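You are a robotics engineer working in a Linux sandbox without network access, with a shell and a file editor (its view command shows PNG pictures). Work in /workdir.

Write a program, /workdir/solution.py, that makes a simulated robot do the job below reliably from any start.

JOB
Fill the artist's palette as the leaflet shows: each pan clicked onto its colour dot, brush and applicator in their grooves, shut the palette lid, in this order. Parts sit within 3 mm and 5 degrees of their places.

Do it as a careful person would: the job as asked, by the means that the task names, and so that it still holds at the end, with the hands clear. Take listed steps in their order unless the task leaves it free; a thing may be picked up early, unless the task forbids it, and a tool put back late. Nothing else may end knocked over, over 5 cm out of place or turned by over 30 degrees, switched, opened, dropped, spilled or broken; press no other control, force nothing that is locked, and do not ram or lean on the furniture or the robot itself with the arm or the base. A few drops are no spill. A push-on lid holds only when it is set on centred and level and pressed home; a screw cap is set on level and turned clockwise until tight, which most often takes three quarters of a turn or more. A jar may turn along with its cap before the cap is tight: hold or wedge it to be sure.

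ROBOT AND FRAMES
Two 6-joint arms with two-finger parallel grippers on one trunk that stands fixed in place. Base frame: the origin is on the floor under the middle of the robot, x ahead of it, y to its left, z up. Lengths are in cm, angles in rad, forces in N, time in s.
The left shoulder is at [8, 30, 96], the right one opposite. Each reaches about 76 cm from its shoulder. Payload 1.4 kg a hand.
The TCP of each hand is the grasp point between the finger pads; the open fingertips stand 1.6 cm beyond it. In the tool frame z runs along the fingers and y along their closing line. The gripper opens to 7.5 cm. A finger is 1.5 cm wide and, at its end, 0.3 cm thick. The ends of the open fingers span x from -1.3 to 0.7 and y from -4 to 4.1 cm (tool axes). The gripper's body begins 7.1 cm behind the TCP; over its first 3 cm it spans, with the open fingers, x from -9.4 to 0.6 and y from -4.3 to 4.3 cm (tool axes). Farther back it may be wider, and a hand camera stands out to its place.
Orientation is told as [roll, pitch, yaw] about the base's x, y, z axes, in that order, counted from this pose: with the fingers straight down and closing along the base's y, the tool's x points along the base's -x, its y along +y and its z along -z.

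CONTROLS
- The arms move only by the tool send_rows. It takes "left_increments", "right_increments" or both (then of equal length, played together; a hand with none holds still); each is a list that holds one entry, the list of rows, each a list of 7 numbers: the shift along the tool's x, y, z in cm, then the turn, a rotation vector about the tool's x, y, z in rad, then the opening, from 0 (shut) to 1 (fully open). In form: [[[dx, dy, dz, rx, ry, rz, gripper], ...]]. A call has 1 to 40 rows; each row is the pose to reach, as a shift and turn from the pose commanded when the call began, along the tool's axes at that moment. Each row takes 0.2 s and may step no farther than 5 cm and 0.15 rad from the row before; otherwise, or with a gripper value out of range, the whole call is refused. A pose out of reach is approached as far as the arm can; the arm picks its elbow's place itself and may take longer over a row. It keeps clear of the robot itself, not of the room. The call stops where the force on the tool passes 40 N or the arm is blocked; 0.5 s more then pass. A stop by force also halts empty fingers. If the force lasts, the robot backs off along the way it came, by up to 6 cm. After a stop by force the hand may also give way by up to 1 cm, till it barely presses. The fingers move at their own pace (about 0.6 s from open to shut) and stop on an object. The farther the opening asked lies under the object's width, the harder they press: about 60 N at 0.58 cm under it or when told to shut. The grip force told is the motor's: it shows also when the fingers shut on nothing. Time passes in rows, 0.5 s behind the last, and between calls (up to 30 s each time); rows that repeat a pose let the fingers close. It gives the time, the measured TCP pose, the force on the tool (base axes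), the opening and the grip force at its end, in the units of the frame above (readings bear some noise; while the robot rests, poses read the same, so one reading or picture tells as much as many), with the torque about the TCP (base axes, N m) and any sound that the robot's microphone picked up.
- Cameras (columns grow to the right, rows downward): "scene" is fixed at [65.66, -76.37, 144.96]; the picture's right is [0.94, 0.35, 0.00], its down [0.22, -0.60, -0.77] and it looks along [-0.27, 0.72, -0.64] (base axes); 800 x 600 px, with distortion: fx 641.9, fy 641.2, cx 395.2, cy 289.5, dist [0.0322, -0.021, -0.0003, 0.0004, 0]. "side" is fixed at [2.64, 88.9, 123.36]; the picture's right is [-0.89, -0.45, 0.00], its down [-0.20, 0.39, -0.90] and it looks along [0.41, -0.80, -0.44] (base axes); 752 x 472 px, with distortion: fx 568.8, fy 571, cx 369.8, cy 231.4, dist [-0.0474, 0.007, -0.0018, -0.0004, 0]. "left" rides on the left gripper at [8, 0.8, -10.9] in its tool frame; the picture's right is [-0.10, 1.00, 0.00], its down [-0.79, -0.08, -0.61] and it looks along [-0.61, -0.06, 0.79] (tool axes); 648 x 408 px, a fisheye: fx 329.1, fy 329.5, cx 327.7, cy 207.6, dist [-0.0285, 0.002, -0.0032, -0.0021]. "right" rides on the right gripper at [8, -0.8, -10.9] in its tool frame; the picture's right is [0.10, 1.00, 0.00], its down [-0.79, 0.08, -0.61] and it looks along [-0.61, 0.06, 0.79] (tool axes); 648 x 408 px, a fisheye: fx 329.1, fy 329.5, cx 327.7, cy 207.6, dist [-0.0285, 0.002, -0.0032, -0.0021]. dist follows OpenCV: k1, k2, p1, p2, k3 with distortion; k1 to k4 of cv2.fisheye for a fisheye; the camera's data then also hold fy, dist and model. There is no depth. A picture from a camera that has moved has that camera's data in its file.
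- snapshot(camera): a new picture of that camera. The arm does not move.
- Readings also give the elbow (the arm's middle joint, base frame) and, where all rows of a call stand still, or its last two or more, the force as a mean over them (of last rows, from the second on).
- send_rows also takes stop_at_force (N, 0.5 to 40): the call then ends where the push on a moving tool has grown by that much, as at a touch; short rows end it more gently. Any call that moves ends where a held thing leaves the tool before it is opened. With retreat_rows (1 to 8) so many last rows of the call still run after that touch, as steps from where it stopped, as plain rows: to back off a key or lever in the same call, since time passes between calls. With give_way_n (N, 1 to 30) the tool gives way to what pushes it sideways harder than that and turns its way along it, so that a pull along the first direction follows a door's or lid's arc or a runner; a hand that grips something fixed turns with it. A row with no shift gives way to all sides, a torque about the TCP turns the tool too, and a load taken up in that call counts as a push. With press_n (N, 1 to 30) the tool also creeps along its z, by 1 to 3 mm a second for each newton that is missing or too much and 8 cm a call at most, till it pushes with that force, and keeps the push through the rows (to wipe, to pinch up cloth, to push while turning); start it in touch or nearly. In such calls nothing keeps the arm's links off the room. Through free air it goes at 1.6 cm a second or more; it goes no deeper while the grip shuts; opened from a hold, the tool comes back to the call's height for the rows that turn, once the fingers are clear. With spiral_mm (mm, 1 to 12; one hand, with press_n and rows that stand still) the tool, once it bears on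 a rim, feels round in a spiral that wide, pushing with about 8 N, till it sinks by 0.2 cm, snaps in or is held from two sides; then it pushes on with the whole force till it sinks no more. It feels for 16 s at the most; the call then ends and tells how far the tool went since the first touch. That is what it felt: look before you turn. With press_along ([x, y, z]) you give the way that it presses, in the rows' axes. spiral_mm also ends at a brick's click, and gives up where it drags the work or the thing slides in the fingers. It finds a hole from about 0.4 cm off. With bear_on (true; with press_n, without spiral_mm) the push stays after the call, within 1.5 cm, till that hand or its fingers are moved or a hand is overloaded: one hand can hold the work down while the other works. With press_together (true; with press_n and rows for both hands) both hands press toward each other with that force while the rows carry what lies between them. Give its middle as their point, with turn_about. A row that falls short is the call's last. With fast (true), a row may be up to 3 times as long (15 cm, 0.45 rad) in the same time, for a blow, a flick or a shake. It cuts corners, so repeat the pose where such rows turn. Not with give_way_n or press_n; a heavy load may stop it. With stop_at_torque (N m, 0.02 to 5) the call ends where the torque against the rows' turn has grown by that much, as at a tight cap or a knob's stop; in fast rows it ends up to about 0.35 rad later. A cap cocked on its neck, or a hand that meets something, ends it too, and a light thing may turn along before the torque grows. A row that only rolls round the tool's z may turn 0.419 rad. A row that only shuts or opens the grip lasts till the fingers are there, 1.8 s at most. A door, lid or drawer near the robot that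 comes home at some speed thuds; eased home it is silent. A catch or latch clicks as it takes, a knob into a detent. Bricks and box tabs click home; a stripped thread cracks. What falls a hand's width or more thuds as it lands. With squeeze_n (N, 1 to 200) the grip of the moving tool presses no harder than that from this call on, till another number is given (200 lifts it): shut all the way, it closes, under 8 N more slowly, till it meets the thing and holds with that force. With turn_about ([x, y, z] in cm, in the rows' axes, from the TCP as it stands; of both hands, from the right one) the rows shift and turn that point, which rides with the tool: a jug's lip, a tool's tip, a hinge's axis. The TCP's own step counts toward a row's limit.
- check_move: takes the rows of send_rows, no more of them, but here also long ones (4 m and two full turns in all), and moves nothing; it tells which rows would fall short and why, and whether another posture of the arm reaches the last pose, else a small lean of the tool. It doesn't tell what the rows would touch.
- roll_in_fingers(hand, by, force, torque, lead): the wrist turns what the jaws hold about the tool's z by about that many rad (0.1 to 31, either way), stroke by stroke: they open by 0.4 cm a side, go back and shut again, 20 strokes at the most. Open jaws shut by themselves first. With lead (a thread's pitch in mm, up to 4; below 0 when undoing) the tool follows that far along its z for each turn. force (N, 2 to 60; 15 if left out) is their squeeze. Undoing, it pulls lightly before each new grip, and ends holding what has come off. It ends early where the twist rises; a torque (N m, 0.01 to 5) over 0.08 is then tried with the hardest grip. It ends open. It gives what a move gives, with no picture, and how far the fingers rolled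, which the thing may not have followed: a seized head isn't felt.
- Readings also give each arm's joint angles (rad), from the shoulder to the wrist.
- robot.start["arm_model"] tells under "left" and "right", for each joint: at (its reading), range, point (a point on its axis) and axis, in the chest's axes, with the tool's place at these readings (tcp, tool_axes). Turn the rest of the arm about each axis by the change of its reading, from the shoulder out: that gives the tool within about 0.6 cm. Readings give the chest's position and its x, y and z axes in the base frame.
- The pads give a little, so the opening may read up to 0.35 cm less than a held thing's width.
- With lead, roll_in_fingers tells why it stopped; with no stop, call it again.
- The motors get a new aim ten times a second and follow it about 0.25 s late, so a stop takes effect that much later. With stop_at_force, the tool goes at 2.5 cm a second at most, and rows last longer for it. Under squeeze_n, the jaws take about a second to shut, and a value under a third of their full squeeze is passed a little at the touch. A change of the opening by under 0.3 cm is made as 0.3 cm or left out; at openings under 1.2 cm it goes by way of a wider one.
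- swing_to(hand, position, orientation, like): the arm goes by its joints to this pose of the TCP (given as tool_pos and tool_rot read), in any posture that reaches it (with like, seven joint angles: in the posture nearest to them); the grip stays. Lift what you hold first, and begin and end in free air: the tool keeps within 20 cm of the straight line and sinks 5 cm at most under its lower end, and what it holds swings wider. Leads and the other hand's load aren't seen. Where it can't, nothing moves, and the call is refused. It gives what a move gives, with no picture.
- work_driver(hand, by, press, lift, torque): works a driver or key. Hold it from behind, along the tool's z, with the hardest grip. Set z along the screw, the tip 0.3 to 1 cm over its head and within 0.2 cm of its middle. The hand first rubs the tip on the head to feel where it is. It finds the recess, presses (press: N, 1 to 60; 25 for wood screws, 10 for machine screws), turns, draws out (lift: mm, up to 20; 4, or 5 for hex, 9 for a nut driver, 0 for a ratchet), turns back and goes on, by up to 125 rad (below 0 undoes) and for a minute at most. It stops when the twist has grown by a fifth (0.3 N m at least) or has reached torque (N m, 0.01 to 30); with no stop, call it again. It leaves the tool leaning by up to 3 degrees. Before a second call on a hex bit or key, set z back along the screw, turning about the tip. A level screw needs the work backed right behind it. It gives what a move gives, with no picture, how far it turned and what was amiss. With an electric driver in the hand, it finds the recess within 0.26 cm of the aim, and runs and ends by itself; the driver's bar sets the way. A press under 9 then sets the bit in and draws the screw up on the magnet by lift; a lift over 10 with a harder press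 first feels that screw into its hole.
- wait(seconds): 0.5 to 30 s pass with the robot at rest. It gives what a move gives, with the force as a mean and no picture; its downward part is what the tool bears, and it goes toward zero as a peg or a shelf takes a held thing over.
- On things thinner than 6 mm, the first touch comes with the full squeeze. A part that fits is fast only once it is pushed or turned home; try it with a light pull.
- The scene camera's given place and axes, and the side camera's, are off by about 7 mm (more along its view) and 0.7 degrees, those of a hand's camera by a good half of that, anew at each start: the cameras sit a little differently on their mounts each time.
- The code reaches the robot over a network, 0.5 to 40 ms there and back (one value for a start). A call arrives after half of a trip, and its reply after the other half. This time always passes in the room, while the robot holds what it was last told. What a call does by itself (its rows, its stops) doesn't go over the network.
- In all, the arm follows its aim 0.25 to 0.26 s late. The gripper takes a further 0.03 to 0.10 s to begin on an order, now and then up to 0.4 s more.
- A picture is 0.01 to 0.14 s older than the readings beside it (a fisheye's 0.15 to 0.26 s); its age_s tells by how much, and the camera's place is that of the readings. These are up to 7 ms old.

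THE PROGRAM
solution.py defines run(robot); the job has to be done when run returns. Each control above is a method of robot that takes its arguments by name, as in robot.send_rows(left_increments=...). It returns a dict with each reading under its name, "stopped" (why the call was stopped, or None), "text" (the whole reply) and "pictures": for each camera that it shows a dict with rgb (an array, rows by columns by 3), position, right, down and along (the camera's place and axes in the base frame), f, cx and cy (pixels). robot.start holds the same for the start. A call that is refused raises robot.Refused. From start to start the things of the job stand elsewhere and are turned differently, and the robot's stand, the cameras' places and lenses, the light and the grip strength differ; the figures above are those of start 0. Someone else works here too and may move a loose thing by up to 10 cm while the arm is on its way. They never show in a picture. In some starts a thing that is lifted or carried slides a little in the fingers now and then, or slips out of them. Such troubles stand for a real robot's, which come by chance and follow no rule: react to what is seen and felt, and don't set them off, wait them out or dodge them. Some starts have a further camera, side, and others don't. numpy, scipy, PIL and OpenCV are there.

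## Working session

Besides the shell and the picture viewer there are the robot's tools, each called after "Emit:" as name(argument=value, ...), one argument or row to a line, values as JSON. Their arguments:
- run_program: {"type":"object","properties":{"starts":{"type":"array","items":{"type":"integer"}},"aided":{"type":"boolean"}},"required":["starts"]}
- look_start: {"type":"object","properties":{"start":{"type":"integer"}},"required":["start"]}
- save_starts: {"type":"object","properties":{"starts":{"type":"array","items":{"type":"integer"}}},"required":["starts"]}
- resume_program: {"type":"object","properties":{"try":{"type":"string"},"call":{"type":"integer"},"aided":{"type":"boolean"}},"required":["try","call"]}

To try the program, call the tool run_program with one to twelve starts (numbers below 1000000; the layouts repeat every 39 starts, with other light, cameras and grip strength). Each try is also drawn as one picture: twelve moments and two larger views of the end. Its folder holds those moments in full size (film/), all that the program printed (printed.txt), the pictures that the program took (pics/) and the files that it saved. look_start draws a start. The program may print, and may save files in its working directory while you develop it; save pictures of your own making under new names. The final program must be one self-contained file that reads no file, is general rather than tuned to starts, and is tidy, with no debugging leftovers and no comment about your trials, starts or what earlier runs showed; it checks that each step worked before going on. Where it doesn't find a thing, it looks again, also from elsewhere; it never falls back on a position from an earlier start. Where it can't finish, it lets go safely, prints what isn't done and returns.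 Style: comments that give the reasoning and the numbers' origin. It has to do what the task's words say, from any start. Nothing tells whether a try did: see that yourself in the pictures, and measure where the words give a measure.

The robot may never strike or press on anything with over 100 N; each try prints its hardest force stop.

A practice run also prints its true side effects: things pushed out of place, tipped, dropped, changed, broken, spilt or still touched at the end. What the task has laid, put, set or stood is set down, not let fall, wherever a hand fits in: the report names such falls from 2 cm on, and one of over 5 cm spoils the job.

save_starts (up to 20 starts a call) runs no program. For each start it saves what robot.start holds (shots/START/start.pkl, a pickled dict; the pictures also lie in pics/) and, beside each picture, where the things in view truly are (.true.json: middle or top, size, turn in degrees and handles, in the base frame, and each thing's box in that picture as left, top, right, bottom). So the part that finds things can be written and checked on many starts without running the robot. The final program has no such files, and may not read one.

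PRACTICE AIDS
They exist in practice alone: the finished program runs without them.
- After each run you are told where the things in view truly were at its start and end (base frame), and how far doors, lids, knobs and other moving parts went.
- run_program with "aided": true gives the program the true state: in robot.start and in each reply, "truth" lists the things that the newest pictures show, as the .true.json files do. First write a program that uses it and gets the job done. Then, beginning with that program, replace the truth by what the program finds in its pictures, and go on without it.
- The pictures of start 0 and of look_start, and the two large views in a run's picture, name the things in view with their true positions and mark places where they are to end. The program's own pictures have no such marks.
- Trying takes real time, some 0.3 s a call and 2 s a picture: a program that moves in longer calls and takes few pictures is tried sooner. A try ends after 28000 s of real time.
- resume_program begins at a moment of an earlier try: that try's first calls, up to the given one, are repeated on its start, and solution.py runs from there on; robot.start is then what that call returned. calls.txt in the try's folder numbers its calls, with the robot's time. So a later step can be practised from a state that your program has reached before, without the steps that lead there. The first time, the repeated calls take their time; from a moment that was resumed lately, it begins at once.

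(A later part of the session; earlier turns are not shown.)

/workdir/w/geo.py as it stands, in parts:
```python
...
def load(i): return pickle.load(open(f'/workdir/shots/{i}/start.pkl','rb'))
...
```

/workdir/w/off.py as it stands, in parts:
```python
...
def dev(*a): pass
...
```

View /workdir/w/m.png

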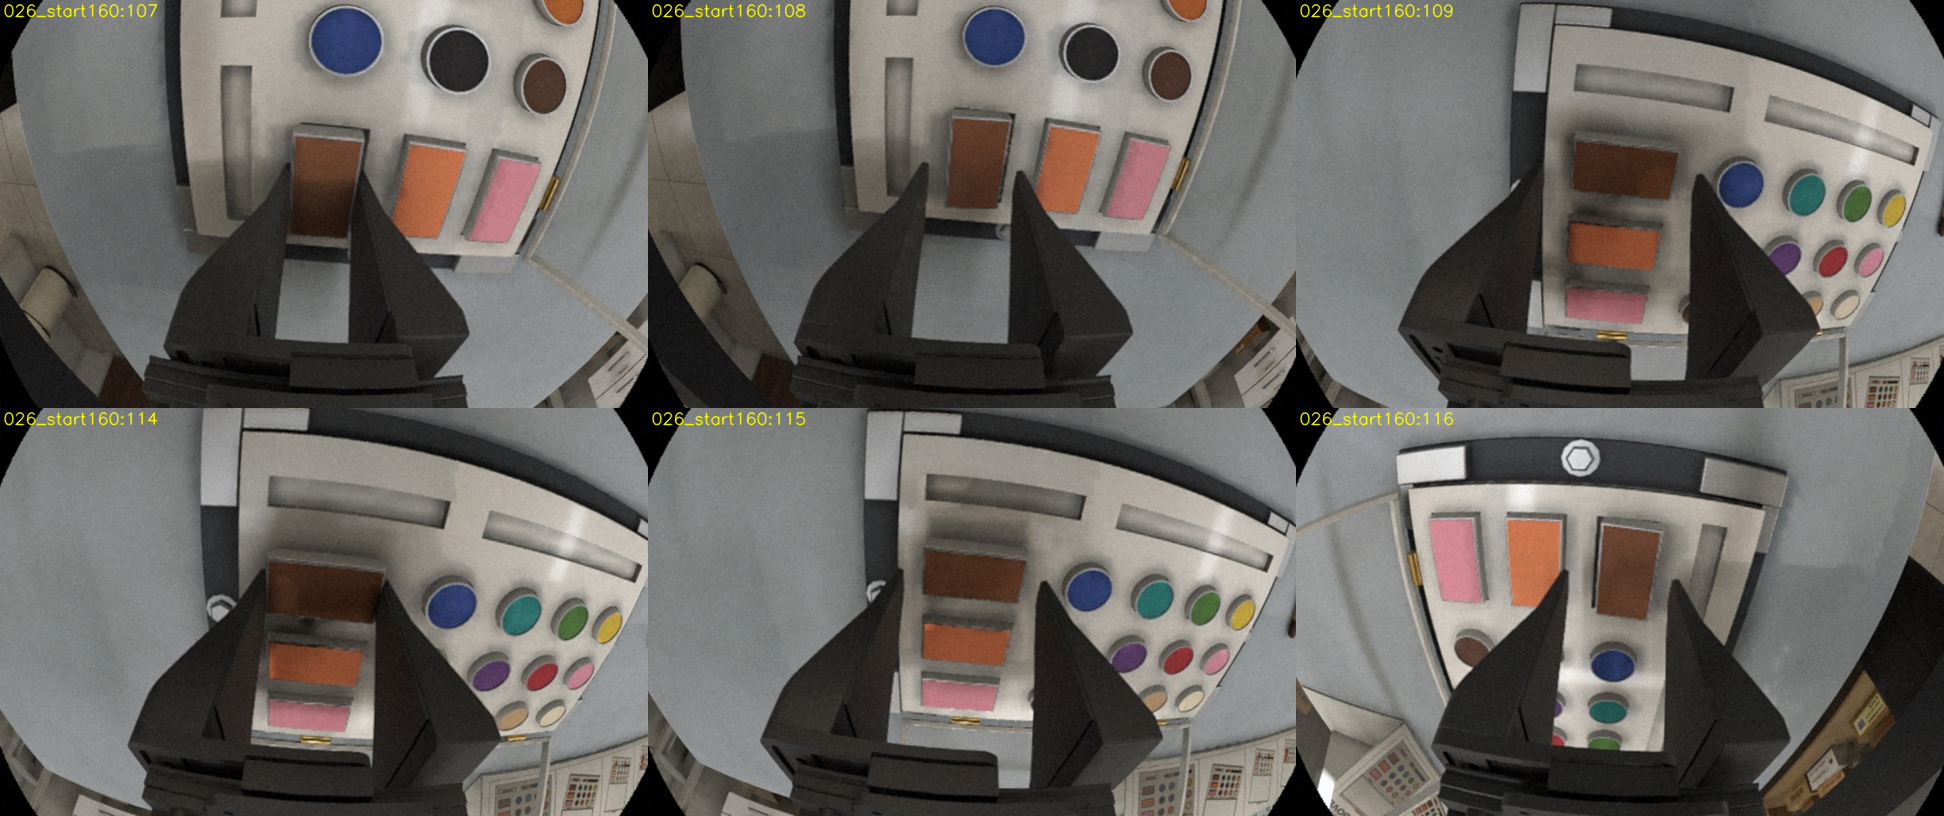

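Emit:
run_program(
  starts=[166,167,168,169,170,171,172,173,174,175],
  aided=true,
)

```text
start 166: the program ran to its end; ended at 1458 s after 649 calls; force stops 0; side effects: none; picture: runs/027_start166/film.png
truly, at the start (base frame, cm): palette brush middle [51.0, 34.4, 74.6], turned 36.0 degrees; shadow applicator middle [34.7, 30.4, 74.5], turned -75.0 degrees; cream eye shadow pan middle [50.2, 26.5, 74.5], turned 175.0 degrees; beige eye shadow pan middle [35.4, -37.2, 74.5], turned -117.0 degrees; orange eye shadow pan middle [35.8, 45.6, 74.5], turned 140.0 degrees; brown eye shadow pan middle [46.5, -32.4, 74.5], turned -14.0 degrees; pink eye shadow pan middle [42.4, -18.9, 74.5], turned -142.0 degrees; red eye shadow pan middle [29.3, -12.2, 74.5], turned 140.0 degrees; purple eye shadow pan middle [66.0, -16.4, 74.5], turned -72.0 degrees; black eye shadow pan middle [28.9, 46.3, 74.5], turned 69.0 degrees; yellow eye shadow pan middle [48.3, -40.1, 74.5], turned -153.0 degrees; green eye shadow pan middle [60.7, 4.3, 74.5], turned 33.0 degrees; teal eye shadow pan middle [51.3, -22.1, 74.5], turned -136.0 degrees; blue eye shadow pan middle [24.6, 6.1, 74.5], turned -40.0 degrees; pink blusher pan middle [44.1, -26.7, 74.5], turned -149.0 degrees; orange blusher pan middle [33.7, -30.2, 74.5], turned 162.0 degrees
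truly, at the end (base frame, cm): palette brush middle [35.1, 4.4, 75.5], turned -90.0 degrees; shadow applicator middle [35.1, -7.7, 75.4], turned 90.0 degrees; cream eye shadow pan middle [47.4, 9.8, 75.5], turned 114.0 degrees; beige eye shadow pan middle [47.4, 5.6, 75.5], turned -177.0 degrees; orange eye shadow pan middle [47.4, 1.4, 75.5], turned 20.0 degrees; brown eye shadow pan middle [47.4, -2.8, 75.5], turned 91.0 degrees; pink eye shadow pan middle [43.2, 9.8, 75.5], turned -53.0 degrees; red eye shadow pan middle [43.2, 5.6, 75.5], turned 125.0 degrees; purple eye shadow pan middle [43.2, 1.4, 75.5], turned -116.0 degrees; black eye shadow pan middle [43.2, -2.8, 75.5], turned -36.0 degrees; yellow eye shadow pan middle [39.0, 9.8, 75.5], turned 162.0 degrees; green eye shadow pan middle [39.0, 5.6, 75.5], turned -9.0 degrees; teal eye shadow pan middle [39.0, 1.4, 75.5], turned -106.0 degrees; blue eye shadow pan middle [39.0, -2.8, 75.5], turned -55.0 degrees; pink blusher pan middle [47.4, -8.7, 75.5], turned 90.0 degrees; orange blusher pan middle [43.2, -8.7, 75.5], turned -89.0 degrees
The palette is filled and shut.

start 167: the program ran to its end; ended at 1691 s after 762 calls; force stops 0; side effects: none; picture: runs/027_start167/film.png
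truly, at the start (base frame, cm): palette brush middle [44.9, 40.8, 74.6], turned 8.0 degrees; shadow applicator middle [60.3, 36.9, 74.5], turned -92.0 degrees; cream eye shadow pan middle [43.3, 35.8, 74.5], turned 146.0 degrees; beige eye shadow pan middle [34.1, 1.3, 74.5], turned 56.0 degrees; orange eye shadow pan middle [56.1, 43.9, 74.5], turned -12.0 degrees; brown eye shadow pan middle [71.6, -26.5, 74.5], turned 119.0 degrees; pink eye shadow pan middle [61.0, -19.1, 74.5], turned 74.0 degrees; red eye shadow pan middle [65.3, 31.6, 74.5], turned -69.0 degrees; purple eye shadow pan middle [35.9, 9.7, 74.5], turned -132.0 degrees; black eye shadow pan middle [48.7, 53.8, 74.5], turned 86.0 degrees; yellow eye shadow pan middle [34.5, -19.7, 74.5], turned -4.0 degrees; green eye shadow pan middle [32.2, 40.8, 74.5], turned 3.0 degrees; teal eye shadow pan middle [48.1, -15.0, 74.5], turned -119.0 degrees; blue eye shadow pan middle [69.6, 18.3, 74.5], turned 5.0 degrees; pink blusher pan middle [66.3, -1.2, 74.5], turned 0.0 degrees; orange blusher pan middle [37.9, -12.3, 74.5], turned -18.0 degrees
truly, at the end (base frame, cm): palette brush middle [45.1, 19.5, 75.5], turned -90.0 degrees; shadow applicator middle [45.1, 7.4, 75.4], turned 90.0 degrees; cream eye shadow pan middle [57.5, 24.9, 75.5], turned 41.0 degrees; beige eye shadow pan middle [57.5, 20.7, 75.5], turned -4.0 degrees; orange eye shadow pan middle [57.5, 16.5, 75.5], turned 123.0 degrees; brown eye shadow pan middle [57.5, 12.3, 75.5], turned 60.0 degrees; pink eye shadow pan middle [53.3, 24.9, 75.5], turned 133.0 degrees; red eye shadow pan middle [53.3, 20.7, 75.5], turned -116.0 degrees; purple eye shadow pan middle [53.3, 16.5, 75.5], turned -98.0 degrees; black eye shadow pan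 middle [53.3, 12.3, 75.5], turned 102.0 degrees; yellow eye shadow pan middle [49.1, 24.8, 75.5], turned -105.0 degrees; green eye shadow pan middle [49.1, 20.6, 75.5], turned -42.0 degrees; teal eye shadow pan middle [49.1, 16.4, 75.5], turned -75.0 degrees; blue eye shadow pan middle [49.1, 12.2, 75.5], turned -40.0 degrees; pink blusher pan middle [57.6, 6.4, 75.5], turned -90.0 degrees; orange blusher pan middle [53.4, 6.4, 75.5], turned 91.0 degrees
The palette is filled and shut.

start 168: the program ran to its end; ended at 1792 s after 792 calls; force stops 0; side effects: none; picture: runs/027_start168/film.png
truly, at the start (base frame, cm): palette brush middle [51.1, 30.8, 74.6], turned -15.0 degrees; shadow applicator middle [55.1, 42.5, 74.5], turned 102.0 degrees; cream eye shadow pan middle [60.2, 41.5, 74.5], turned 43.0 degrees; beige eye shadow pan middle [68.1, -6.1, 74.5], turned 94.0 degrees; orange eye shadow pan middle [43.7, 43.0, 74.5], turned 163.0 degrees; brown eye shadow pan middle [55.8, -30.0, 74.5], turned 131.0 degrees; pink eye shadow pan middle [46.2, -8.9, 74.5], turned -91.0 degrees; red eye shadow pan middle [38.9, 35.8, 74.5], turned -158.0 degrees; purple eye shadow pan middle [37.8, -12.4, 74.5], turned -53.0 degrees; black eye shadow pan middle [51.7, 50.8, 74.5], turned -63.0 degrees; yellow eye shadow pan middle [39.6, -26.6, 74.5], turned 41.0 degrees; green eye shadow pan middle [63.9, 27.2, 74.5], turned 158.0 degrees; teal eye shadow pan middle [54.6, -13.5, 74.5], turned 63.0 degrees; blue eye shadow pan middle [36.2, 17.6, 74.5], turned 130.0 degrees; pink blusher pan middle [46.5, -29.6, 74.5], turned -143.0 degrees; orange blusher pan middle [61.3, -37.1, 74.5], turned -61.0 degrees
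truly, at the end (base frame, cm): palette brush middle [45.1, 14.6, 75.5], turned -90.0 degrees; shadow applicator middle [45.3, 2.4, 75.4], turned -90.0 degrees; cream eye shadow pan middle [57.6, 19.9, 75.5], turned 13.0 degrees; beige eye shadow pan middle [57.6, 15.7, 75.5], turned -102.0 degrees; orange eye shadow pan middle [57.6, 11.5, 75.5], turned -107.0 degrees; brown eye shadow pan middle [57.6, 7.3, 75.5], turned -170.0 degrees; pink eye shadow pan middle [53.4, 19.9, 75.5], turned 150.0 degrees; red eye shadow pan middle [53.4, 15.7, 75.5], turned 82.0 degrees; purple eye shadow pan middle [53.4, 11.5, 75.5], turned 126.0 degrees; black eye shadow pan middle [53.4, 7.3, 75.5], turned 102.0 degrees; yellow eye shadow pan middle [49.2, 19.9, 75.5], turned 103.0 degrees; green eye shadow pan middle [49.2, 15.7, 75.5], turned 98.0 degrees; teal eye shadow pan middle [49.2, 11.5, 75.5], turned 138.0 degrees; blue eye shadow pan middle [49.2, 7.3, 75.5], turned -170.0 degrees; pink blusher pan middle [57.6, 1.4, 75.5], turned 90.0 degrees; orange blusher pan middle [53.4, 1.4, 75.5], turned 90.0 degrees
The palette is filled and shut.

start 169: the program ran to its end; ended at 1372 s after 638 calls; force stops 0; side effects: none; picture: runs/027_start169/film.png
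truly, at the start (base frame, cm): palette brush middle [30.4, 36.8, 74.6], turned -39.0 degrees; shadow applicator middle [22.1, 21.1, 74.5], turned -144.0 degrees; cream eye shadow pan middle [18.6, 10.5, 74.5], turned -97.0 degrees; beige eye shadow pan middle [23.3, -31.0, 74.5], turned -123.0 degrees; orange eye shadow pan middle [21.7, -11.7, 74.5], turned -34.0 degrees; brown eye shadow pan middle [31.4, -26.8, 74.5], turned -160.0 degrees; pink eye shadow pan middle [21.3, -36.0, 74.5], turned -70.0 degrees; red eye shadow pan middle [38.8, 14.4, 74.5], turned -34.0 degrees; purple eye shadow pan middle [47.0, -40.9, 74.5], turned 13.0 degrees; black eye shadow pan middle [28.4, 22.1, 74.5], turned 4.0 degrees; yellow eye shadow pan middle [49.1, -48.0, 74.5], turned -156.0 degrees; green eye shadow pan middle [19.2, 1.1, 74.5], turned -56.0 degrees; teal eye shadow pan middle [21.2, -22.3, 74.5], turned 113.0 degrees; blue eye shadow pan middle [25.5, 27.5, 74.5], turned 78.0 degrees; pink blusher pan middle [29.5, -35.2, 74.5], turned -122.0 degrees; orange blusher pan middle [27.0, -52.7, 74.5], turned -49.0 degrees
truly, at the end (base frame, cm): palette brush middle [30.1, -0.4, 75.5], turned -90.0 degrees; shadow applicator middle [30.2, -12.5, 75.4], turned 90.0 degrees; cream eye shadow pan middle [42.5, 4.9, 75.5], turned 157.0 degrees; beige eye shadow pan middle [42.5, 0.7, 75.5], turned 26.0 degrees; orange eye shadow pan middle [42.5, -3.5, 75.5], turned 26.0 degrees; brown eye shadow pan middle [42.5, -7.7, 75.5], turned -114.0 degrees; pink eye shadow pan middle [38.3, 4.9, 75.5], turned 80.0 degrees; red eye shadow pan middle [38.3, 0.7, 75.5], turned -49.0 degrees; purple eye shadow pan middle [38.3, -3.5, 75.5], turned 74.0 degrees; black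 eye shadow pan middle [38.3, -7.7, 75.5], turned 49.0 degrees; yellow eye shadow pan middle [34.1, 4.9, 75.5], turned -96.0 degrees; green eye shadow pan middle [34.1, 0.7, 75.5], turned -41.0 degrees; teal eye shadow pan middle [34.1, -3.5, 75.5], turned 128.0 degrees; blue eye shadow pan middle [34.1, -7.7, 75.5], turned 108.0 degrees; pink blusher pan middle [42.5, -13.6, 75.5], turned 90.0 degrees; orange blusher pan middle [38.3, -13.6, 75.5], turned 90.0 degrees
The palette is filled and shut.

start 170: the program ran to its end; ended at 1605 s after 719 calls; force stops 0; side effects: none; picture: runs/027_start170/film.png
truly, at the start (base frame, cm): palette brush middle [52.3, 36.7, 74.6], turned -70.0 degrees; shadow applicator middle [47.3, 53.6, 74.5], turned -134.0 degrees; cream eye shadow pan middle [33.5, 36.3, 74.5], turned -125.0 degrees; beige eye shadow pan middle [37.1, 3.3, 74.5], turned 129.0 degrees; orange eye shadow pan middle [61.3, 27.6, 74.5], turned -35.0 degrees; brown eye shadow pan middle [57.2, -29.6, 74.5], turned 30.0 degrees; pink eye shadow pan middle [50.4, -20.7, 74.5], turned -129.0 degrees; red eye shadow pan middle [44.0, 32.0, 74.5], turned -90.0 degrees; purple eye shadow pan middle [64.0, -13.4, 74.5], turned -121.0 degrees; black eye shadow pan middle [60.8, 33.3, 74.5], turned 160.0 degrees; yellow eye shadow pan middle [36.0, 12.7, 74.5], turned -61.0 degrees; green eye shadow pan middle [35.7, 18.2, 74.5], turned 84.0 degrees; teal eye shadow pan middle [50.2, -28.7, 74.5], turned 97.0 degrees; blue eye shadow pan middle [32.3, 7.0, 74.5], turned -86.0 degrees; pink blusher pan middle [38.2, -20.6, 74.5], turned -8.0 degrees; orange blusher pan middle [56.5, -11.1, 74.5], turned -86.0 degrees
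truly, at the end (base frame, cm): palette brush middle [45.2, 14.7, 75.5], turned -90.0 degrees; shadow applicator middle [45.3, 2.5, 75.4], turned 90.0 degrees; cream eye shadow pan middle [57.6, 19.9, 75.5], turned -35.0 degrees; beige eye shadow pan middle [57.6, 15.7, 75.5], turned 39.0 degrees; orange eye shadow pan middle [57.6, 11.5, 75.5], turned 76.0 degrees; brown eye shadow pan middle [57.6, 7.3, 75.5], turned -91.0 degrees; pink eye shadow pan middle [53.4, 19.9, 75.5], turned -11.0 degrees; red eye shadow pan middle [53.4, 15.7, 75.5], turned 179.0 degrees; purple eye shadow pan middle [53.4, 11.5, 75.5], turned -167.0 degrees; black eye shadow pan middle [53.4, 7.3, 75.5], turned -97.0 degrees; yellow eye shadow pan middle [49.2, 19.9, 75.5], turned -46.0 degrees; green eye shadow pan middle [49.2, 15.7, 75.5], turned 69.0 degrees; teal eye shadow pan middle [49.2, 11.5, 75.5], turned 159.0 degrees; blue eye shadow pan middle [49.2, 7.3, 75.5], turned -131.0 degrees; pink blusher pan middle [57.6, 1.4, 75.5], turned 90.0 degrees; orange blusher pan middle [53.4, 1.4, 75.5], turned 89.0 degrees
The palette is filled and shut.

start 171: the program ran to its end; ended at 1774 s after 799 calls; force stops 0; side effects: none; picture: runs/027_start171/film.png
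truly, at the start (base frame, cm): palette brush middle [57.8, 34.9, 74.6], turned -16.0 degrees; shadow applicator middle [48.2, 40.0, 74.5], turned 74.0 degrees; cream eye shadow pan middle [35.0, 32.6, 74.5], turned -76.0 degrees; beige eye shadow pan middle [33.1, -17.5, 74.5], turned -148.0 degrees; orange eye shadow pan middle [36.5, 3.9, 74.5], turned 172.0 degrees; brown eye shadow pan middle [47.4, -28.3, 74.5], turned -172.0 degrees; pink eye shadow pan middle [33.4, -0.9, 74.5], turned -81.0 degrees; red eye shadow pan middle [60.6, 46.9, 74.5], turned -143.0 degrees; purple eye shadow pan middle [62.9, -27.8, 74.5], turned -1.0 degrees; black eye shadow pan middle [37.6, 43.0, 74.5], turned 108.0 degrees; yellow eye shadow pan middle [49.2, -39.9, 74.5], turned 110.0 degrees; green eye shadow pan middle [47.1, 23.1, 74.5], turned -26.0 degrees; teal eye shadow pan middle [32.9, -31.4, 74.5], turned -166.0 degrees; blue eye shadow pan middle [34.8, -6.8, 74.5], turned -72.0 degrees; pink blusher pan middle [57.7, -44.3, 74.5], turned 78.0 degrees; orange blusher pan middle [41.9, -21.2, 74.5], turned 87.0 degrees
truly, at the end (base frame, cm): palette brush middle [45.1, 4.7, 75.5], turned -91.0 degrees; shadow applicator middle [45.0, -7.5, 75.4], turned -90.0 degrees; cream eye shadow pan middle [57.5, 9.8, 75.5], turned 14.0 degrees; beige eye shadow pan middle [57.5, 5.6, 75.5], turned -119.0 degrees; orange eye shadow pan middle [57.5, 1.4, 75.5], turned -172.0 degrees; brown eye shadow pan middle [57.4, -2.8, 75.5], turned 39.0 degrees; pink eye shadow pan middle [53.3, 9.8, 75.5], turned 53.0 degrees; red eye shadow pan middle [53.3, 5.6, 75.5], turned -101.0 degrees; purple eye shadow pan middle [53.3, 1.4, 75.5], turned 30.0 degrees; black eye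 shadow pan middle [53.2, -2.8, 75.5], turned -163.0 degrees; yellow eye shadow pan middle [49.1, 9.8, 75.5], turned 4.0 degrees; green eye shadow pan middle [49.1, 5.6, 75.5], turned 34.0 degrees; teal eye shadow pan middle [49.1, 1.4, 75.5], turned -17.0 degrees; blue eye shadow pan middle [49.0, -2.8, 75.5], turned 18.0 degrees; pink blusher pan middle [57.4, -8.7, 75.5], turned -90.0 degrees; orange blusher pan middle [53.2, -8.7, 75.5], turned -90.0 degrees
brown blusher: the right arm did not get there: stopped in row 13 (right hand): the arm was blocked (hand on something outside); the commanded pose is now the measured one
brown blusher: the right arm did not get there: stopped in row 13 (right hand): the arm was blocked (hand on something outside); the commanded pose is now the measured one
The palette is filled and shut.

start 172: the program ran to its end; ended at 1600 s after 715 calls; force stops 0; side effects: none; picture: runs/027_start172/film.png
truly, at the start (base frame, cm): palette brush middle [57.6, 56.7, 74.6], turned 77.0 degrees; shadow applicator middle [48.6, 46.1, 74.5], turned 61.0 degrees; cream eye shadow pan middle [37.7, 36.4, 74.5], turned 171.0 degrees; beige eye shadow pan middle [46.8, -4.7, 74.5], turned -109.0 degrees; orange eye shadow pan middle [43.2, 37.3, 74.5], turned 146.0 degrees; brown eye shadow pan middle [71.6, -22.1, 74.5], turned -96.0 degrees; pink eye shadow pan middle [46.2, -14.5, 74.5], turned 26.0 degrees; red eye shadow pan middle [29.1, 16.8, 74.5], turned 10.0 degrees; purple eye shadow pan middle [63.9, -23.7, 74.5], turned 88.0 degrees; black eye shadow pan middle [30.2, 52.2, 74.5], turned -37.0 degrees; yellow eye shadow pan middle [64.7, -13.1, 74.5], turned 144.0 degrees; green eye shadow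 pan middle [42.2, 46.9, 74.5], turned -92.0 degrees; teal eye shadow pan middle [38.4, -7.0, 74.5], turned 134.0 degrees; blue eye shadow pan middle [55.4, 36.3, 74.5], turned -30.0 degrees; pink blusher pan middle [57.3, -10.0, 74.5], turned 127.0 degrees; orange blusher pan middle [39.8, -17.6, 74.5], turned 169.0 degrees
truly, at the end (base frame, cm): palette brush middle [39.9, 19.7, 75.5], turned -90.0 degrees; shadow applicator middle [40.0, 7.5, 75.4], turned -90.0 degrees; cream eye shadow pan middle [52.4, 24.9, 75.5], turned 125.0 degrees; beige eye shadow pan middle [52.4, 20.7, 75.5], turned -46.0 degrees; orange eye shadow pan middle [52.4, 16.5, 75.5], turned 55.0 degrees; brown eye shadow pan middle [52.4, 12.3, 75.5], turned -115.0 degrees; pink eye shadow pan middle [48.2, 24.9, 75.5], turned 103.0 degrees; red eye shadow pan middle [48.2, 20.7, 75.5], turned 24.0 degrees; purple eye shadow pan middle [48.2, 16.5, 75.5], turned 147.0 degrees; black eye shadow pan middle [48.2, 12.3, 75.5], turned -141.0 degrees; yellow eye shadow pan middle [44.0, 24.9, 75.5], turned -157.0 degrees; green eye shadow pan middle [44.0, 20.7, 75.5], turned -136.0 degrees; teal eye shadow pan middle [44.0, 16.5, 75.5], turned -135.0 degrees; blue eye shadow pan middle [44.0, 12.3, 75.5], turned 30.0 degrees; pink blusher pan middle [52.4, 6.4, 75.5], turned -90.0 degrees; orange blusher pan middle [48.2, 6.4, 75.5], turned -90.0 degrees
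The palette is filled and shut.

start 173: the program ran to its end; ended at 1392 s after 669 calls; force stops 0; side effects: none; picture: runs/027_start173/film.png
truly, at the start (base frame, cm): palette brush middle [36.8, 42.3, 74.6], turned 135.0 degrees; shadow applicator middle [27.8, 14.1, 74.5], turned 44.0 degrees; cream eye shadow pan middle [55.8, 38.1, 74.5], turned -30.0 degrees; beige eye shadow pan middle [33.3, -27.9, 74.5], turned -78.0 degrees; orange eye shadow pan middle [22.6, 21.6, 74.5], turned 63.0 degrees; brown eye shadow pan middle [31.2, -8.5, 74.5], turned -148.0 degrees; pink eye shadow pan middle [53.1, -21.8, 74.5], turned 62.0 degrees; red eye shadow pan middle [41.5, 34.0, 74.5], turned -94.0 degrees; purple eye shadow pan middle [24.4, -7.2, 74.5], turned -108.0 degrees; black eye shadow pan middle [26.4, 27.7, 74.5], turned -80.0 degrees; yellow eye shadow pan middle [40.3, -10.7, 74.5], turned 116.0 degrees; green eye shadow pan middle [47.0, 37.1, 74.5], turned 46.0 degrees; teal eye shadow pan middle [46.7, -4.6, 74.5], turned -171.0 degrees; blue eye shadow pan middle [26.0, 44.5, 74.5], turned -124.0 degrees; pink blusher pan middle [25.5, -21.5, 74.5], turned 90.0 degrees; orange blusher pan middle [59.3, -20.8, 74.5], turned 135.0 degrees
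truly, at the end (base frame, cm): palette brush middle [35.1, 19.6, 75.5], turned -90.0 degrees; shadow applicator middle [35.2, 7.4, 75.4], turned -90.0 degrees; cream eye shadow pan middle [47.6, 24.9, 75.5], turned -148.0 degrees; beige eye shadow pan middle [47.6, 20.7, 75.5], turned -32.0 degrees; orange eye shadow pan middle [47.6, 16.5, 75.5], turned 19.0 degrees; brown eye shadow pan middle [47.6, 12.3, 75.5], turned -148.0 degrees; pink eye shadow pan middle [43.4, 24.9, 75.5], turned -180.0 degrees; red eye shadow pan middle [43.4, 20.7, 75.5], turned -124.0 degrees; purple eye shadow pan middle [43.4, 16.5, 75.5], turned -79.0 degrees; black eye shadow pan middle [43.4, 12.3, 75.5], turned -65.0 degrees; yellow eye shadow pan middle [39.2, 24.9, 75.5], turned -94.0 degrees; green eye shadow pan middle [39.2, 20.7, 75.5], turned 1.0 degrees; teal eye shadow pan middle [39.2, 16.5, 75.5], turned -50.0 degrees; blue eye shadow pan middle [39.2, 12.3, 75.5], turned 161.0 degrees; pink blusher pan middle [47.6, 6.4, 75.5], turned -90.0 degrees; orange blusher pan middle [43.4, 6.4, 75.5], turned -90.0 degrees
orange blusher: the right arm did not get there: stopped in row 12 (right hand): the arm was blocked (hand on something outside); the commanded pose is now the measured one
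The palette is filled and shut.

start 174: the program ran to its end; ended at 1461 s after 674 calls; force stops 0; side effects: none; picture: runs/027_start174/film.png
truly, at the start (base frame, cm): palette brush middle [30.8, 30.6, 74.6], turned 67.0 degrees; shadow applicator middle [50.8, 31.9, 74.5], turned 54.0 degrees; cream eye shadow pan middle [24.4, 12.3, 74.5], turned -35.0 degrees; beige eye shadow pan middle [64.4, -5.3, 74.5], turned 39.0 degrees; orange eye shadow pan middle [42.7, 29.5, 74.5], turned 167.0 degrees; brown eye shadow pan middle [35.5, -29.0, 74.5], turned 62.0 degrees; pink eye shadow pan middle [33.6, -34.0, 74.5], turned 25.0 degrees; red eye shadow pan middle [30.1, 40.6, 74.5], turned -82.0 degrees; purple eye shadow pan middle [57.5, -23.0, 74.5], turned 161.0 degrees; black eye shadow pan middle [39.1, 34.1, 74.5], turned 3.0 degrees; yellow eye shadow pan middle [23.3, 0.4, 74.5], turned -116.0 degrees; green eye shadow pan middle [34.7, 54.1, 74.5], turned 157.0 degrees; teal eye shadow pan middle [25.1, -11.1, 74.5], turned -119.0 degrees; blue eye shadow pan middle [40.3, 52.2, 74.5], turned 29.0 degrees; pink blusher pan middle [31.1, -19.6, 74.5], turned 167.0 degrees; orange blusher pan middle [70.8, -6.2, 74.5], turned 121.0 degrees
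truly, at the end (base frame, cm): palette brush middle [35.2, 14.6, 75.5], turned -90.0 degrees; shadow applicator middle [35.2, 2.5, 75.4], turned -90.0 degrees; cream eye shadow pan middle [47.5, 19.9, 75.5], turned -50.0 degrees; beige eye shadow pan middle [47.5, 15.7, 75.5], turned 69.0 degrees; orange eye shadow pan middle [47.5, 11.5, 75.5], turned 122.0 degrees; brown eye shadow pan middle [47.5, 7.3, 75.5], turned -11.0 degrees; pink eye shadow pan middle [43.3, 19.9, 75.5], turned 144.0 degrees; red eye shadow pan middle [43.3, 15.7, 75.5], turned -141.0 degrees; purple eye shadow pan middle [43.3, 11.5, 75.5], turned 177.0 degrees; black eye shadow pan middle [43.3, 7.3, 75.5], turned -41.0 degrees; yellow eye shadow pan middle [39.1, 19.9, 75.5], turned -71.0 degrees; green eye shadow pan middle [39.1, 15.7, 75.5], turned 127.0 degrees; teal eye shadow pan middle [39.1, 11.5, 75.5], turned -89.0 degrees; blue eye shadow pan middle [39.1, 7.3, 75.5], turned -34.0 degrees; pink blusher pan middle [47.5, 1.4, 75.5], turned -90.0 degrees; orange blusher pan middle [43.3, 1.4, 75.5], turned -90.0 degrees
The palette is filled and shut.

start 175: the program ran to its end; ended at 1959 s after 867 calls; force stops 0; side effects: none; picture: runs/027_start175/film.png
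truly, at the start (base frame, cm): palette brush middle [57.3, 50.6, 74.6], turned -159.0 degrees; shadow applicator middle [64.7, 24.4, 74.5], turned 101.0 degrees; cream eye shadow pan middle [42.4, 44.7, 74.5], turned 51.0 degrees; beige eye shadow pan middle [47.4, -22.4, 74.5], turned 34.0 degrees; orange eye shadow pan middle [51.6, 32.8, 74.5], turned 159.0 degrees; brown eye shadow pan middle [47.5, -35.6, 74.5], turned 26.0 degrees; pink eye shadow pan middle [46.8, 23.8, 74.5], turned -145.0 degrees; red eye shadow pan middle [38.7, 35.9, 74.5], turned 52.0 degrees; purple eye shadow pan middle [54.2, -30.2, 74.5], turned 131.0 degrees; black eye shadow pan middle [57.2, 26.5, 74.5], turned 127.0 degrees; yellow eye shadow pan middle [71.2, -14.9, 74.5], turned 158.0 degrees; green eye shadow pan middle [34.8, 25.5, 74.5], turned -113.0 degrees; teal eye shadow pan middle [41.4, -27.6, 74.5], turned 130.0 degrees; blue eye shadow pan middle [64.1, 34.9, 74.5], turned -3.0 degrees; pink blusher pan middle [54.5, -21.0, 74.5], turned -162.0 degrees; orange blusher pan middle [43.5, -16.5, 74.5], turned 93.0 degrees
truly, at the end (base frame, cm): palette brush middle [45.2, 9.6, 75.5], turned -90.0 degrees; shadow applicator middle [45.3, -2.6, 75.4], turned -90.0 degrees; cream eye shadow pan middle [57.6, 14.9, 75.5], turned -114.0 degrees; beige eye shadow pan middle [57.6, 10.7, 75.5], turned -11.0 degrees; orange eye shadow pan middle [57.6, 6.5, 75.5], turned 171.0 degrees; brown eye shadow pan middle [57.6, 2.3, 75.5], turned -4.0 degrees; pink eye shadow pan middle [53.4, 14.9, 75.5], turned 155.0 degrees; red eye shadow pan middle [53.4, 10.7, 75.5], turned -71.0 degrees; purple eye shadow pan middle [53.4, 6.5, 75.5], turned -156.0 degrees; black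 eye shadow pan middle [53.4, 2.3, 75.5], turned -55.0 degrees; yellow eye shadow pan middle [49.2, 14.9, 75.5], turned -140.0 degrees; green eye shadow pan middle [49.2, 10.7, 75.5], turned -144.0 degrees; teal eye shadow pan middle [49.2, 6.5, 75.5], turned -65.0 degrees; blue eye shadow pan middle [49.2, 2.3, 75.5], turned 103.0 degrees; pink blusher pan middle [57.6, -3.6, 75.5], turned 90.0 degrees; orange blusher pan middle [53.4, -3.6, 75.5], turned -90.0 degrees
The palette is filled and shut.
```

```bash
cd /workdir; for s in 166 167 168 169 170 172 174 175; do echo "== $s"; grep -h 'SETBACK\|STOP\|not there\|push 3\|rakes' runs/027_start$s/dev.txt | grep -v '^~' | cut -c1-110; done; awk '/^brown blusher: right/{p=1} /^brush:/{p=0} p' runs/027_start171/dev.txt | grep -v 'settle err\|palette share\|picture' | cut -c1-150 | head -50;  awk '/^orange blusher: right/{p=1} /^brown blusher:/{p=0} p' runs/027_start173/dev.txt | grep -v 'settle err\|palette share\|picture' | cut -c1-170 | head -40
```

```text
== 166
== 167
== 168
  spot: orange pan not there False
== 169
  spot: cream pan not there False
  spot: cream pan not there True
  spot: beige pan not there False
  push 30 heard 
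  push 36 heard snap
== 170
== 172
  spot: beige pan not there False
== 174
== 175
brown blusher: right [  4. -45.] tilt 6 skew 0.00 to home t=1281
~  spot moved [ 0.   -0.02 -0.   -0.02] 
~  gripped gap 4.73 miss [-0.02 -0.   -0.07]
~  held at [0.2  0.09 1.02 0.09] share 0.86 inhand [ 0.25  0.03 -0.02  0.04] model [-0.07  0.02  0.05] 
~  held at [-0.01  0.07  0.67 -0.2 ] share 0.80 inhand [ 0.01  0.   -0.02  0.2 ] model [-0.07  0.02 -0.01] 
~  bearing at -0.30 
~  held at [-0.11  0.05  0.21  0.27] share 0.75 inhand [ 0.01  0.    0.   -0.13] model [-0.11  0.15  0.07] 
  released after 3: err [0.21 0.05 0.   0.01] share 0.48 
~  push 16 heard 
  push 23 heard 
  push 30 heard 
STOP stopped in row 13 (right hand): the arm was blocked (hand on something outside); the comma F [0.2, 0.5, 4.4]
SETBACK brown blusher: the right arm did not get there: stopped in row 13 (right hand): the arm was blocked (hand on something outside); the commanded
brown blusher: right [ -4. -18.] tilt 12 skew 0.00 to [-19.   -9.8] t=1362
~  spot moved [ 0.04 -0.03 -0.   -0.01] 
~  gripped gap 4.7 miss [-0.04 -0.   -0.13]
brown blusher: right [-19. -10.] tilt 6 skew 0.00 to home t=1388
~  spot moved [-0.05 -0.44 -0.    0.  ] 
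~  gripped gap 4.7 miss [-0.06 -0.   -0.01]
~  held at [-0.1  -0.11  0.41  0.36] share 0.73 inhand [ 0.09  0.03 -0.17  0.18] model [-0.06  0.01  0.04] 
~  held at [ 0.04  0.01  0.55 -0.27] share 0.89 inhand [ 0.06  0.   -0.08 -0.05] model [-0.06  0.04  0.03] 
~  bearing at -0.39 
~  held at [ 0.12  0.01  0.12 -0.25] share 0.61 inhand [ 0.11 -0.    0.01 -0.18] model [-0.04  0.04  0.06] 
  released after 6: err [ 0.18  0.   -0.   -0.  ] share 0.52 
~  push 16 heard 
  push 23 heard 
  push 30 heard 
STOP stopped in row 13 (right hand): the arm was blocked (hand on something outside); the comma F [0.9, 0.4, 4.0]
SETBACK brown blusher: the right arm did not get there: stopped in row 13 (right hand): the arm was blocked (hand on something outside); the commanded
brown blusher: right [ -4. -18.] tilt 9 skew 0.00 to [-19.    -9.84] t=1456
~  spot moved [ 0.01 -0.03 -0.    0.  ] 
~  gripped gap 4.71 miss [-0.02  0.   -0.1 ]
brown blusher: right [-19. -10.] tilt -6 skew 0.00 to home t=1483
~  spot moved [-0.09 -0.36 -0.    0.01] 
~  gripped gap 2.63 miss [ 0.07 -0.   -0.21]
~  held at [-0.18 -0.13  0.64  0.24] share 0.46 inhand [ 0.14  0.04 -0.06  0.24] model [-0.14  0.1  -0.01] 
~  held at [-0.03 -0.07  0.75 -0.38] share 0.52 inhand [ 0.02 -0.07 -0.07 -0.24] model [-0.1   0.05  0.02] 
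~  held at [ 0.01 -0.04  0.52 -0.22] share 0.73 inhand [ 0.04  0.02 -0.08 -0.11] model [-0.1   0.05  0.01] 
~  bearing at -0.60 
~  held at [-0.01 -0.15 -0.13 -0.24] share 0.73 inhand [ 0.01  0.02 -0.02  0.1 ] model [-0.04  0.06  0.08] 
~  released after 10: err [ 0.   -0.04 -0.   -0.  ] share 0.41 
~HEARD snap t=1535.3
~  push 16 heard snap
orange blusher: right [ 16. -46.] tilt 21 skew -0.00 to home t=938
~  spot moved [-0.08  0.06 -0.   -0.  ] [vs truth [-0.2   0.    0.05] a-0.3 tilt 0]
~  gripped gap 2.6 miss [ 0.05 -0.   -0.07]
  held at [ 0.06  0.27  0.65 -0.68] share 0.75 inhand [ 0.37  0.03 -0.06 -0.32] model [ 0.05 -0.1  -0.  ] [vs truth [-0.09  0.12 -0.2 ] a0.3 tilt 0]
~  held at [-0.04  0.08  0.72 -0.02] share 0.91 inhand [ 0.07  0.01 -0.05 -0.08] model [ 0.02 -0.11 -0.  ] [vs truth [-0.09  0.13 -0.23] a-0.0 tilt 1]
~  held at [ 0.03 -0.02  0.83 -0.01] share 0.77 inhand [-0.01  0.   -0.02  0.06] model [ 0.05 -0.14  0.02] [vs truth [-0.02  0.13 -0.22] a-0.0 tilt 0]
~  bearing at -0.28 [vs truth [-0.08  0.18 -0.23] a-0.2 tilt 1]
~  held at [-0.03 -0.01  0.21 -0.23] share 0.80 inhand [ 0.05  0.   -0.01 -0.07] model [ 0.06 -0.04  0.11] [vs truth [-0.08  0.24 -0.24] a-0.2 tilt 1]
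  released after 4: err [-0.02  0.19 -0.   -0.  ] share 0.57 [vs truth [-0.07  0.34 -0.15] a-0.2 tilt 7]
~  push 16 heard 
  push 23 heard 
STOP stopped in row 12 (right hand): the arm was blocked (hand on something outside); the comma F [1.8, 1.5, 5.0]
SETBACK orange blusher: the right arm did not get there: stopped in row 12 (right hand): the arm was blocked (hand on something outside); the commanded pose is now the me
orange blusher: left [ -0. -18.] tilt -6 skew 0.00 to [-19.07  -4.93] t=982
~  spot moved [ 0.   -0.4  -0.    0.05] [vs truth [-0.07 -0.06 -0.05] a2.5 tilt 7]
~  gripped gap 4.8 miss [ 0.04 -0.   -0.23]
orange blusher: left [-19.  -5.] tilt -9 skew 0.00 to home t=1081
~  spot moved [-0.03  0.05 -0.   -0.04] [vs truth [-0.18 -0.    0.05] a-0.3 tilt 0]
~  gripped gap 4.72 miss [ 0.01  0.   -0.02]
~  held at [ 0.15 -0.    0.71 -0.35] share 0.86 inhand [ 0.07 -0.01 -0.16 -0.04] model [ 0.06 -0.12 -0.03] [vs truth [ 0.   -0.15 -0.14] a-0.4 tilt 0]
~  held at [0.04 0.02 0.83 0.13] share 0.84 inhand [ 0.03 -0.   -0.07  0.05] model [ 0.07 -0.12 -0.02] [vs truth [ 0.09 -0.23 -0.22] a0.1 tilt 0]
~  bearing at -0.34 [vs truth [ 0.08 -0.2  -0.29] a0.2 tilt 0]
~  held at [0.03 0.04 0.16 0.35] share 0.80 inhand [ 0.   -0.   -0.    0.14] model [-0.05 -0.11  0.12] [vs truth [ 0.08 -0.21 -0.29] a0.3 tilt 0]
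~  released after 7: err [-0.01  0.01 -0.01  0.  ] share 0.73 [vs truth [-0.06 -0.14 -0.06] a0.2 tilt 0]
~HEARD snap t=1127.0
~  push 16 heard snap
```

```bash
cd /workdir/w; cat off.py; cat > q30.py <<'E'
import pickle,glob,numpy as np
np.set_printoptions(precision=2,suppress=True,linewidth=200)
rows={'round':[], 'blusher':[]}
for f in sorted(glob.glob('../runs/02[67]_start*/dev.pkl')):
    D=pickle.load(open(f,'rb')); o=D['origin']; prev=None; seq=[]
    seqs=[]
    for h in D['held']:
        if prev is None or h['name']!=prev['name'] or h['k']!=prev['k']+1: seqs.append([])
        seqs[-1].append(h); prev=h
    for s in seqs:
        if s[0]['truth'] is None or s[0]['name'] in('brush','applicator'): continue
        tz=lambda h: h['truth']['centre'][2]-0.55-o[2]
        kind='blusher' if 'blusher' in s[0]['name'] else 'round'
        rows[kind].append([len(s), s[0]['expected'][2]-tz(s[0]), s[0]['place'][2]-tz(s[0]), s[-2]['place'][2]-tz(s[-2]), s[-1]['expected'][2]-tz(s[-1]), tz(s[-1]), np.mean([h['place'][2]-h['expected'][2] for h in s[:-1]])])
for k,r in rows.items():
    r=np.array(r); print(k,len(r),'cols: n, first exp, first fit, last hover, bearing exp, true z at bearing, mean dz'); print(' mean',r.mean(0),'\n std ',r.std(0)); print(' true z at bearing pct',np.percentile(r[:,5],[5,25,50,75,90,97,100]))
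print(D['held'][0]['truth'])
E
python q30.py
```

```text
import sys,pickle,time,os,glob; os.chdir("/workdir"); sys.path.insert(0,"/workdir/w")
for f in sorted(glob.glob('w/src/[a-y]_*.py')): exec(compile(open(f).read(),f,'exec'))
from lidm import org; from mont import *
np.set_printoptions(linewidth=200,suppress=True,precision=3)
T=pickle.load(open('w/T.pkl','rb'))
def tname(p): return {'brush':'palette brush','applicator':'shadow applicator'}.get(p.name,p.name.replace(' pan',' eye shadow pan').replace('blusher','blusher pan'))
def dev(*a): pass
dev_reply=dev_picture=dev_model=dev_parts=dev_held=dev_truth=dev
class FA:
    def __init__(s,side,o): s.side=side; s.model=Calibration(side,o); s.model.x[10]=np.radians(-1); s.load=np.zeros((0,3)); s.opening=4.2
def world(st):
    o=org(st); parts=[Part(*a) for a in LEAFLET]
    for p in parts:
        t=T[st].get(tname(p))
        if t: p.place=np.r_[np.array(t['centre'][:2])-o[:2],TABLE_Z,np.radians(t['yaw'])]
    arms=[FA(n,o) for n in BASES]; return o,parts,Room(o,parts,arms),arms
import re
LEAF={int(a):(float(x),float(y)) if float(s)>.4 else (15.,-2.) for a,s,x,y in re.findall(r'(\d+):\(([\d.]+) x([\d.]+) a\S+ y([-\d.]+)\)',open('w/leaf.txt').read())}
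_w=world
def world(st):
    o,parts,room,arms=_w(st); room.leaflet=leaflet_box(*LEAF[st]); return o,parts,room,arms
def loadrun(r):
    D=pickle.load(open(glob.glob(f'runs/{r}*/dev.pkl')[0],'rb')); return D
def runview(D,k):
    L=D['log'][k]; a=Arm.__new__(Arm); a.side=L['side']; a.model=Calibration(a.side,BASES[a.side]-L['base']); a.model.x=L['x']; a.model.tips=1; a.q=L['q']; a.pose=L['pose']; a.cast=D['state']['arms'][a.side]['cast']
    return a,a.view(dict(L['picture'],rgb=cv2.imdecode(L['picture']['rgb'],1)),L['q'],L['gap'])
def show(v,pts=(),k=2,box=None,mask=True):
    im=cv2.resize(v.rgb[...,::-1].clip(0,255).astype(np.uint8),None,fx=k,fy=k,interpolation=cv2.INTER_CUBIC)
    if mask: cv2.drawContours(im,cv2.findContours(cv2.resize(v.hidden,None,fx=k,fy=k),cv2.RETR_LIST,cv2.CHAIN_APPROX_NONE)[0],-1,(255,120,0),1)
    for P,c in zip(pts,((0,0,255),(0,255,0),(255,0,255))):
        for u in (v.project(P)+.5)*k-.5: cv2.circle(im,tuple(np.round(u*8).astype(int)),8,c,-1,cv2.LINE_AA,3)
    if box: im=im[int(box[1]*k):int(box[3]*k),int(box[0]*k):int(box[2]*k)]
    return im
def runs(*pats): return [os.path.basename(os.path.dirname(f)) for p in pats for f in sorted(glob.glob(f'runs/{p}*/dev.pkl'))]
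def truthparts(D,k,r):
    """parts with true places at picture k (brown blusher from the job's own belief)"""
    L=D['log'][k]; parts=[Part(*a) for a in LEAFLET]; st=int(r.split('start')[1])%39; o=org(st)
    for i,p in enumerate(parts):
        t=(L.get('truth') or {}).get(tname(p))
        if t is None and tname(p) in T[st]: t=T[st][tname(p)]; t=(t['centre'],t['yaw'],0)
        if t: p.place=np.r_[np.array(t[0])-o-[0,0,p.kind.height/2],np.radians(t[1])]; p.tilt=t[2]; p.place[2]=TABLE_Z if p.place[2]<-1.2 else p.place[2]
        else:
            later=[l['parts'][i][0] for l in D['log'][k:] if l.get('parts') and l['parts'][i][0] is not None]
            p.place=later[0] if later else D['state']['parts'][i][0]
        p.done=bool(L.get('parts') and L['parts'][i][1])
    return parts
NOTES=[]
def dev_note(**k): NOTES.append(k)
def pics(*pats,hover=None):
    for r in runs(*pats):
        D=loadrun(r)
        if len(D['log'])<20: continue
        nl=[k for k,L in enumerate(D['log']) if L['side']=='right'][0]
        for k,L in enumerate(D['log']):
            if L.get('load') or (hover is not None and bool(L.get('hover'))!=hover): continue
            if k<2*nl+3: L['x']=D['state']['arms'][L['side']]['x']
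            yield r,D,k,L
BB=pickle.load(open('w/BB.pkl','rb')); BB[18]=np.array([11.,-28,TABLE_Z,1.2])
_w2=world
def world(st):
    o,parts,room,arms=_w2(st)
    if BB[st] is not None: parts[14].place=BB[st].copy(); parts[14].place[2]=TABLE_Z
    return o,parts,room,arms
def trueorigin(D):
    ps=[Part(*a) for a in LEAFLET]; d=[np.array(D['truth'][tname(p)]['centre'])-p.home[:3]-UP*p.kind.height/2 for p,(pl,done) in zip(ps,D['state']['parts']) if done and p.kind.pan and tname(p) in D['truth']]
    return np.median(d,0) if len(d)>2 else None
def heldrecs(*pats):
    for r in runs(*pats):
        D=loadrun(r); o=trueorigin(D)
        if o is None: continue
        for h in D['held']:
            if not h['truth']: continue
            L=D['log'][h['k']]; parts=[Part(*a) for a in LEAFLET]
            for p,(pl,done) in zip(parts,L['parts']): p.place,p.done=pl,done
            p=[p for p in parts if p.name==h['name']][0]
            yield r,D,h,L,parts,p,np.r_[np.array(h['truth']['centre'])-o-UP*p.kind.height/2,np.radians(h['truth']['yaw'])]
round 240 cols: n, first exp, first fit, last hover, bearing exp, true z at bearing, mean dz
 mean [ 3.72 -0.   -0.02 -0.03 -0.05 -0.31 -0.01] 
 std  [1.49 0.07 0.06 0.06 0.06 0.09 0.02]
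 true z at bearing pct [-0.35 -0.35 -0.35 -0.25 -0.15 -0.05  0.05]
blusher 42 cols: n, first exp, first fit, last hover, bearing exp, true z at bearing, mean dz
 mean [ 3.69  0.04 -0.01 -0.08 -0.12 -0.29 -0.05] 
 std  [1.14 0.27 0.26 0.3  0.22 0.22 0.04]
 true z at bearing pct [-0.35 -0.35 -0.35 -0.18 -0.05 -0.05 -0.05]
{'name': 'cream eye shadow pan', 'centre': [57.3, 14.7, 76.5], 'size': [2.6, 2.6, 1.1], 'yaw': -114.0, 'tilt': 0, 'foot_top_z': [76.0, 77.1]}
```

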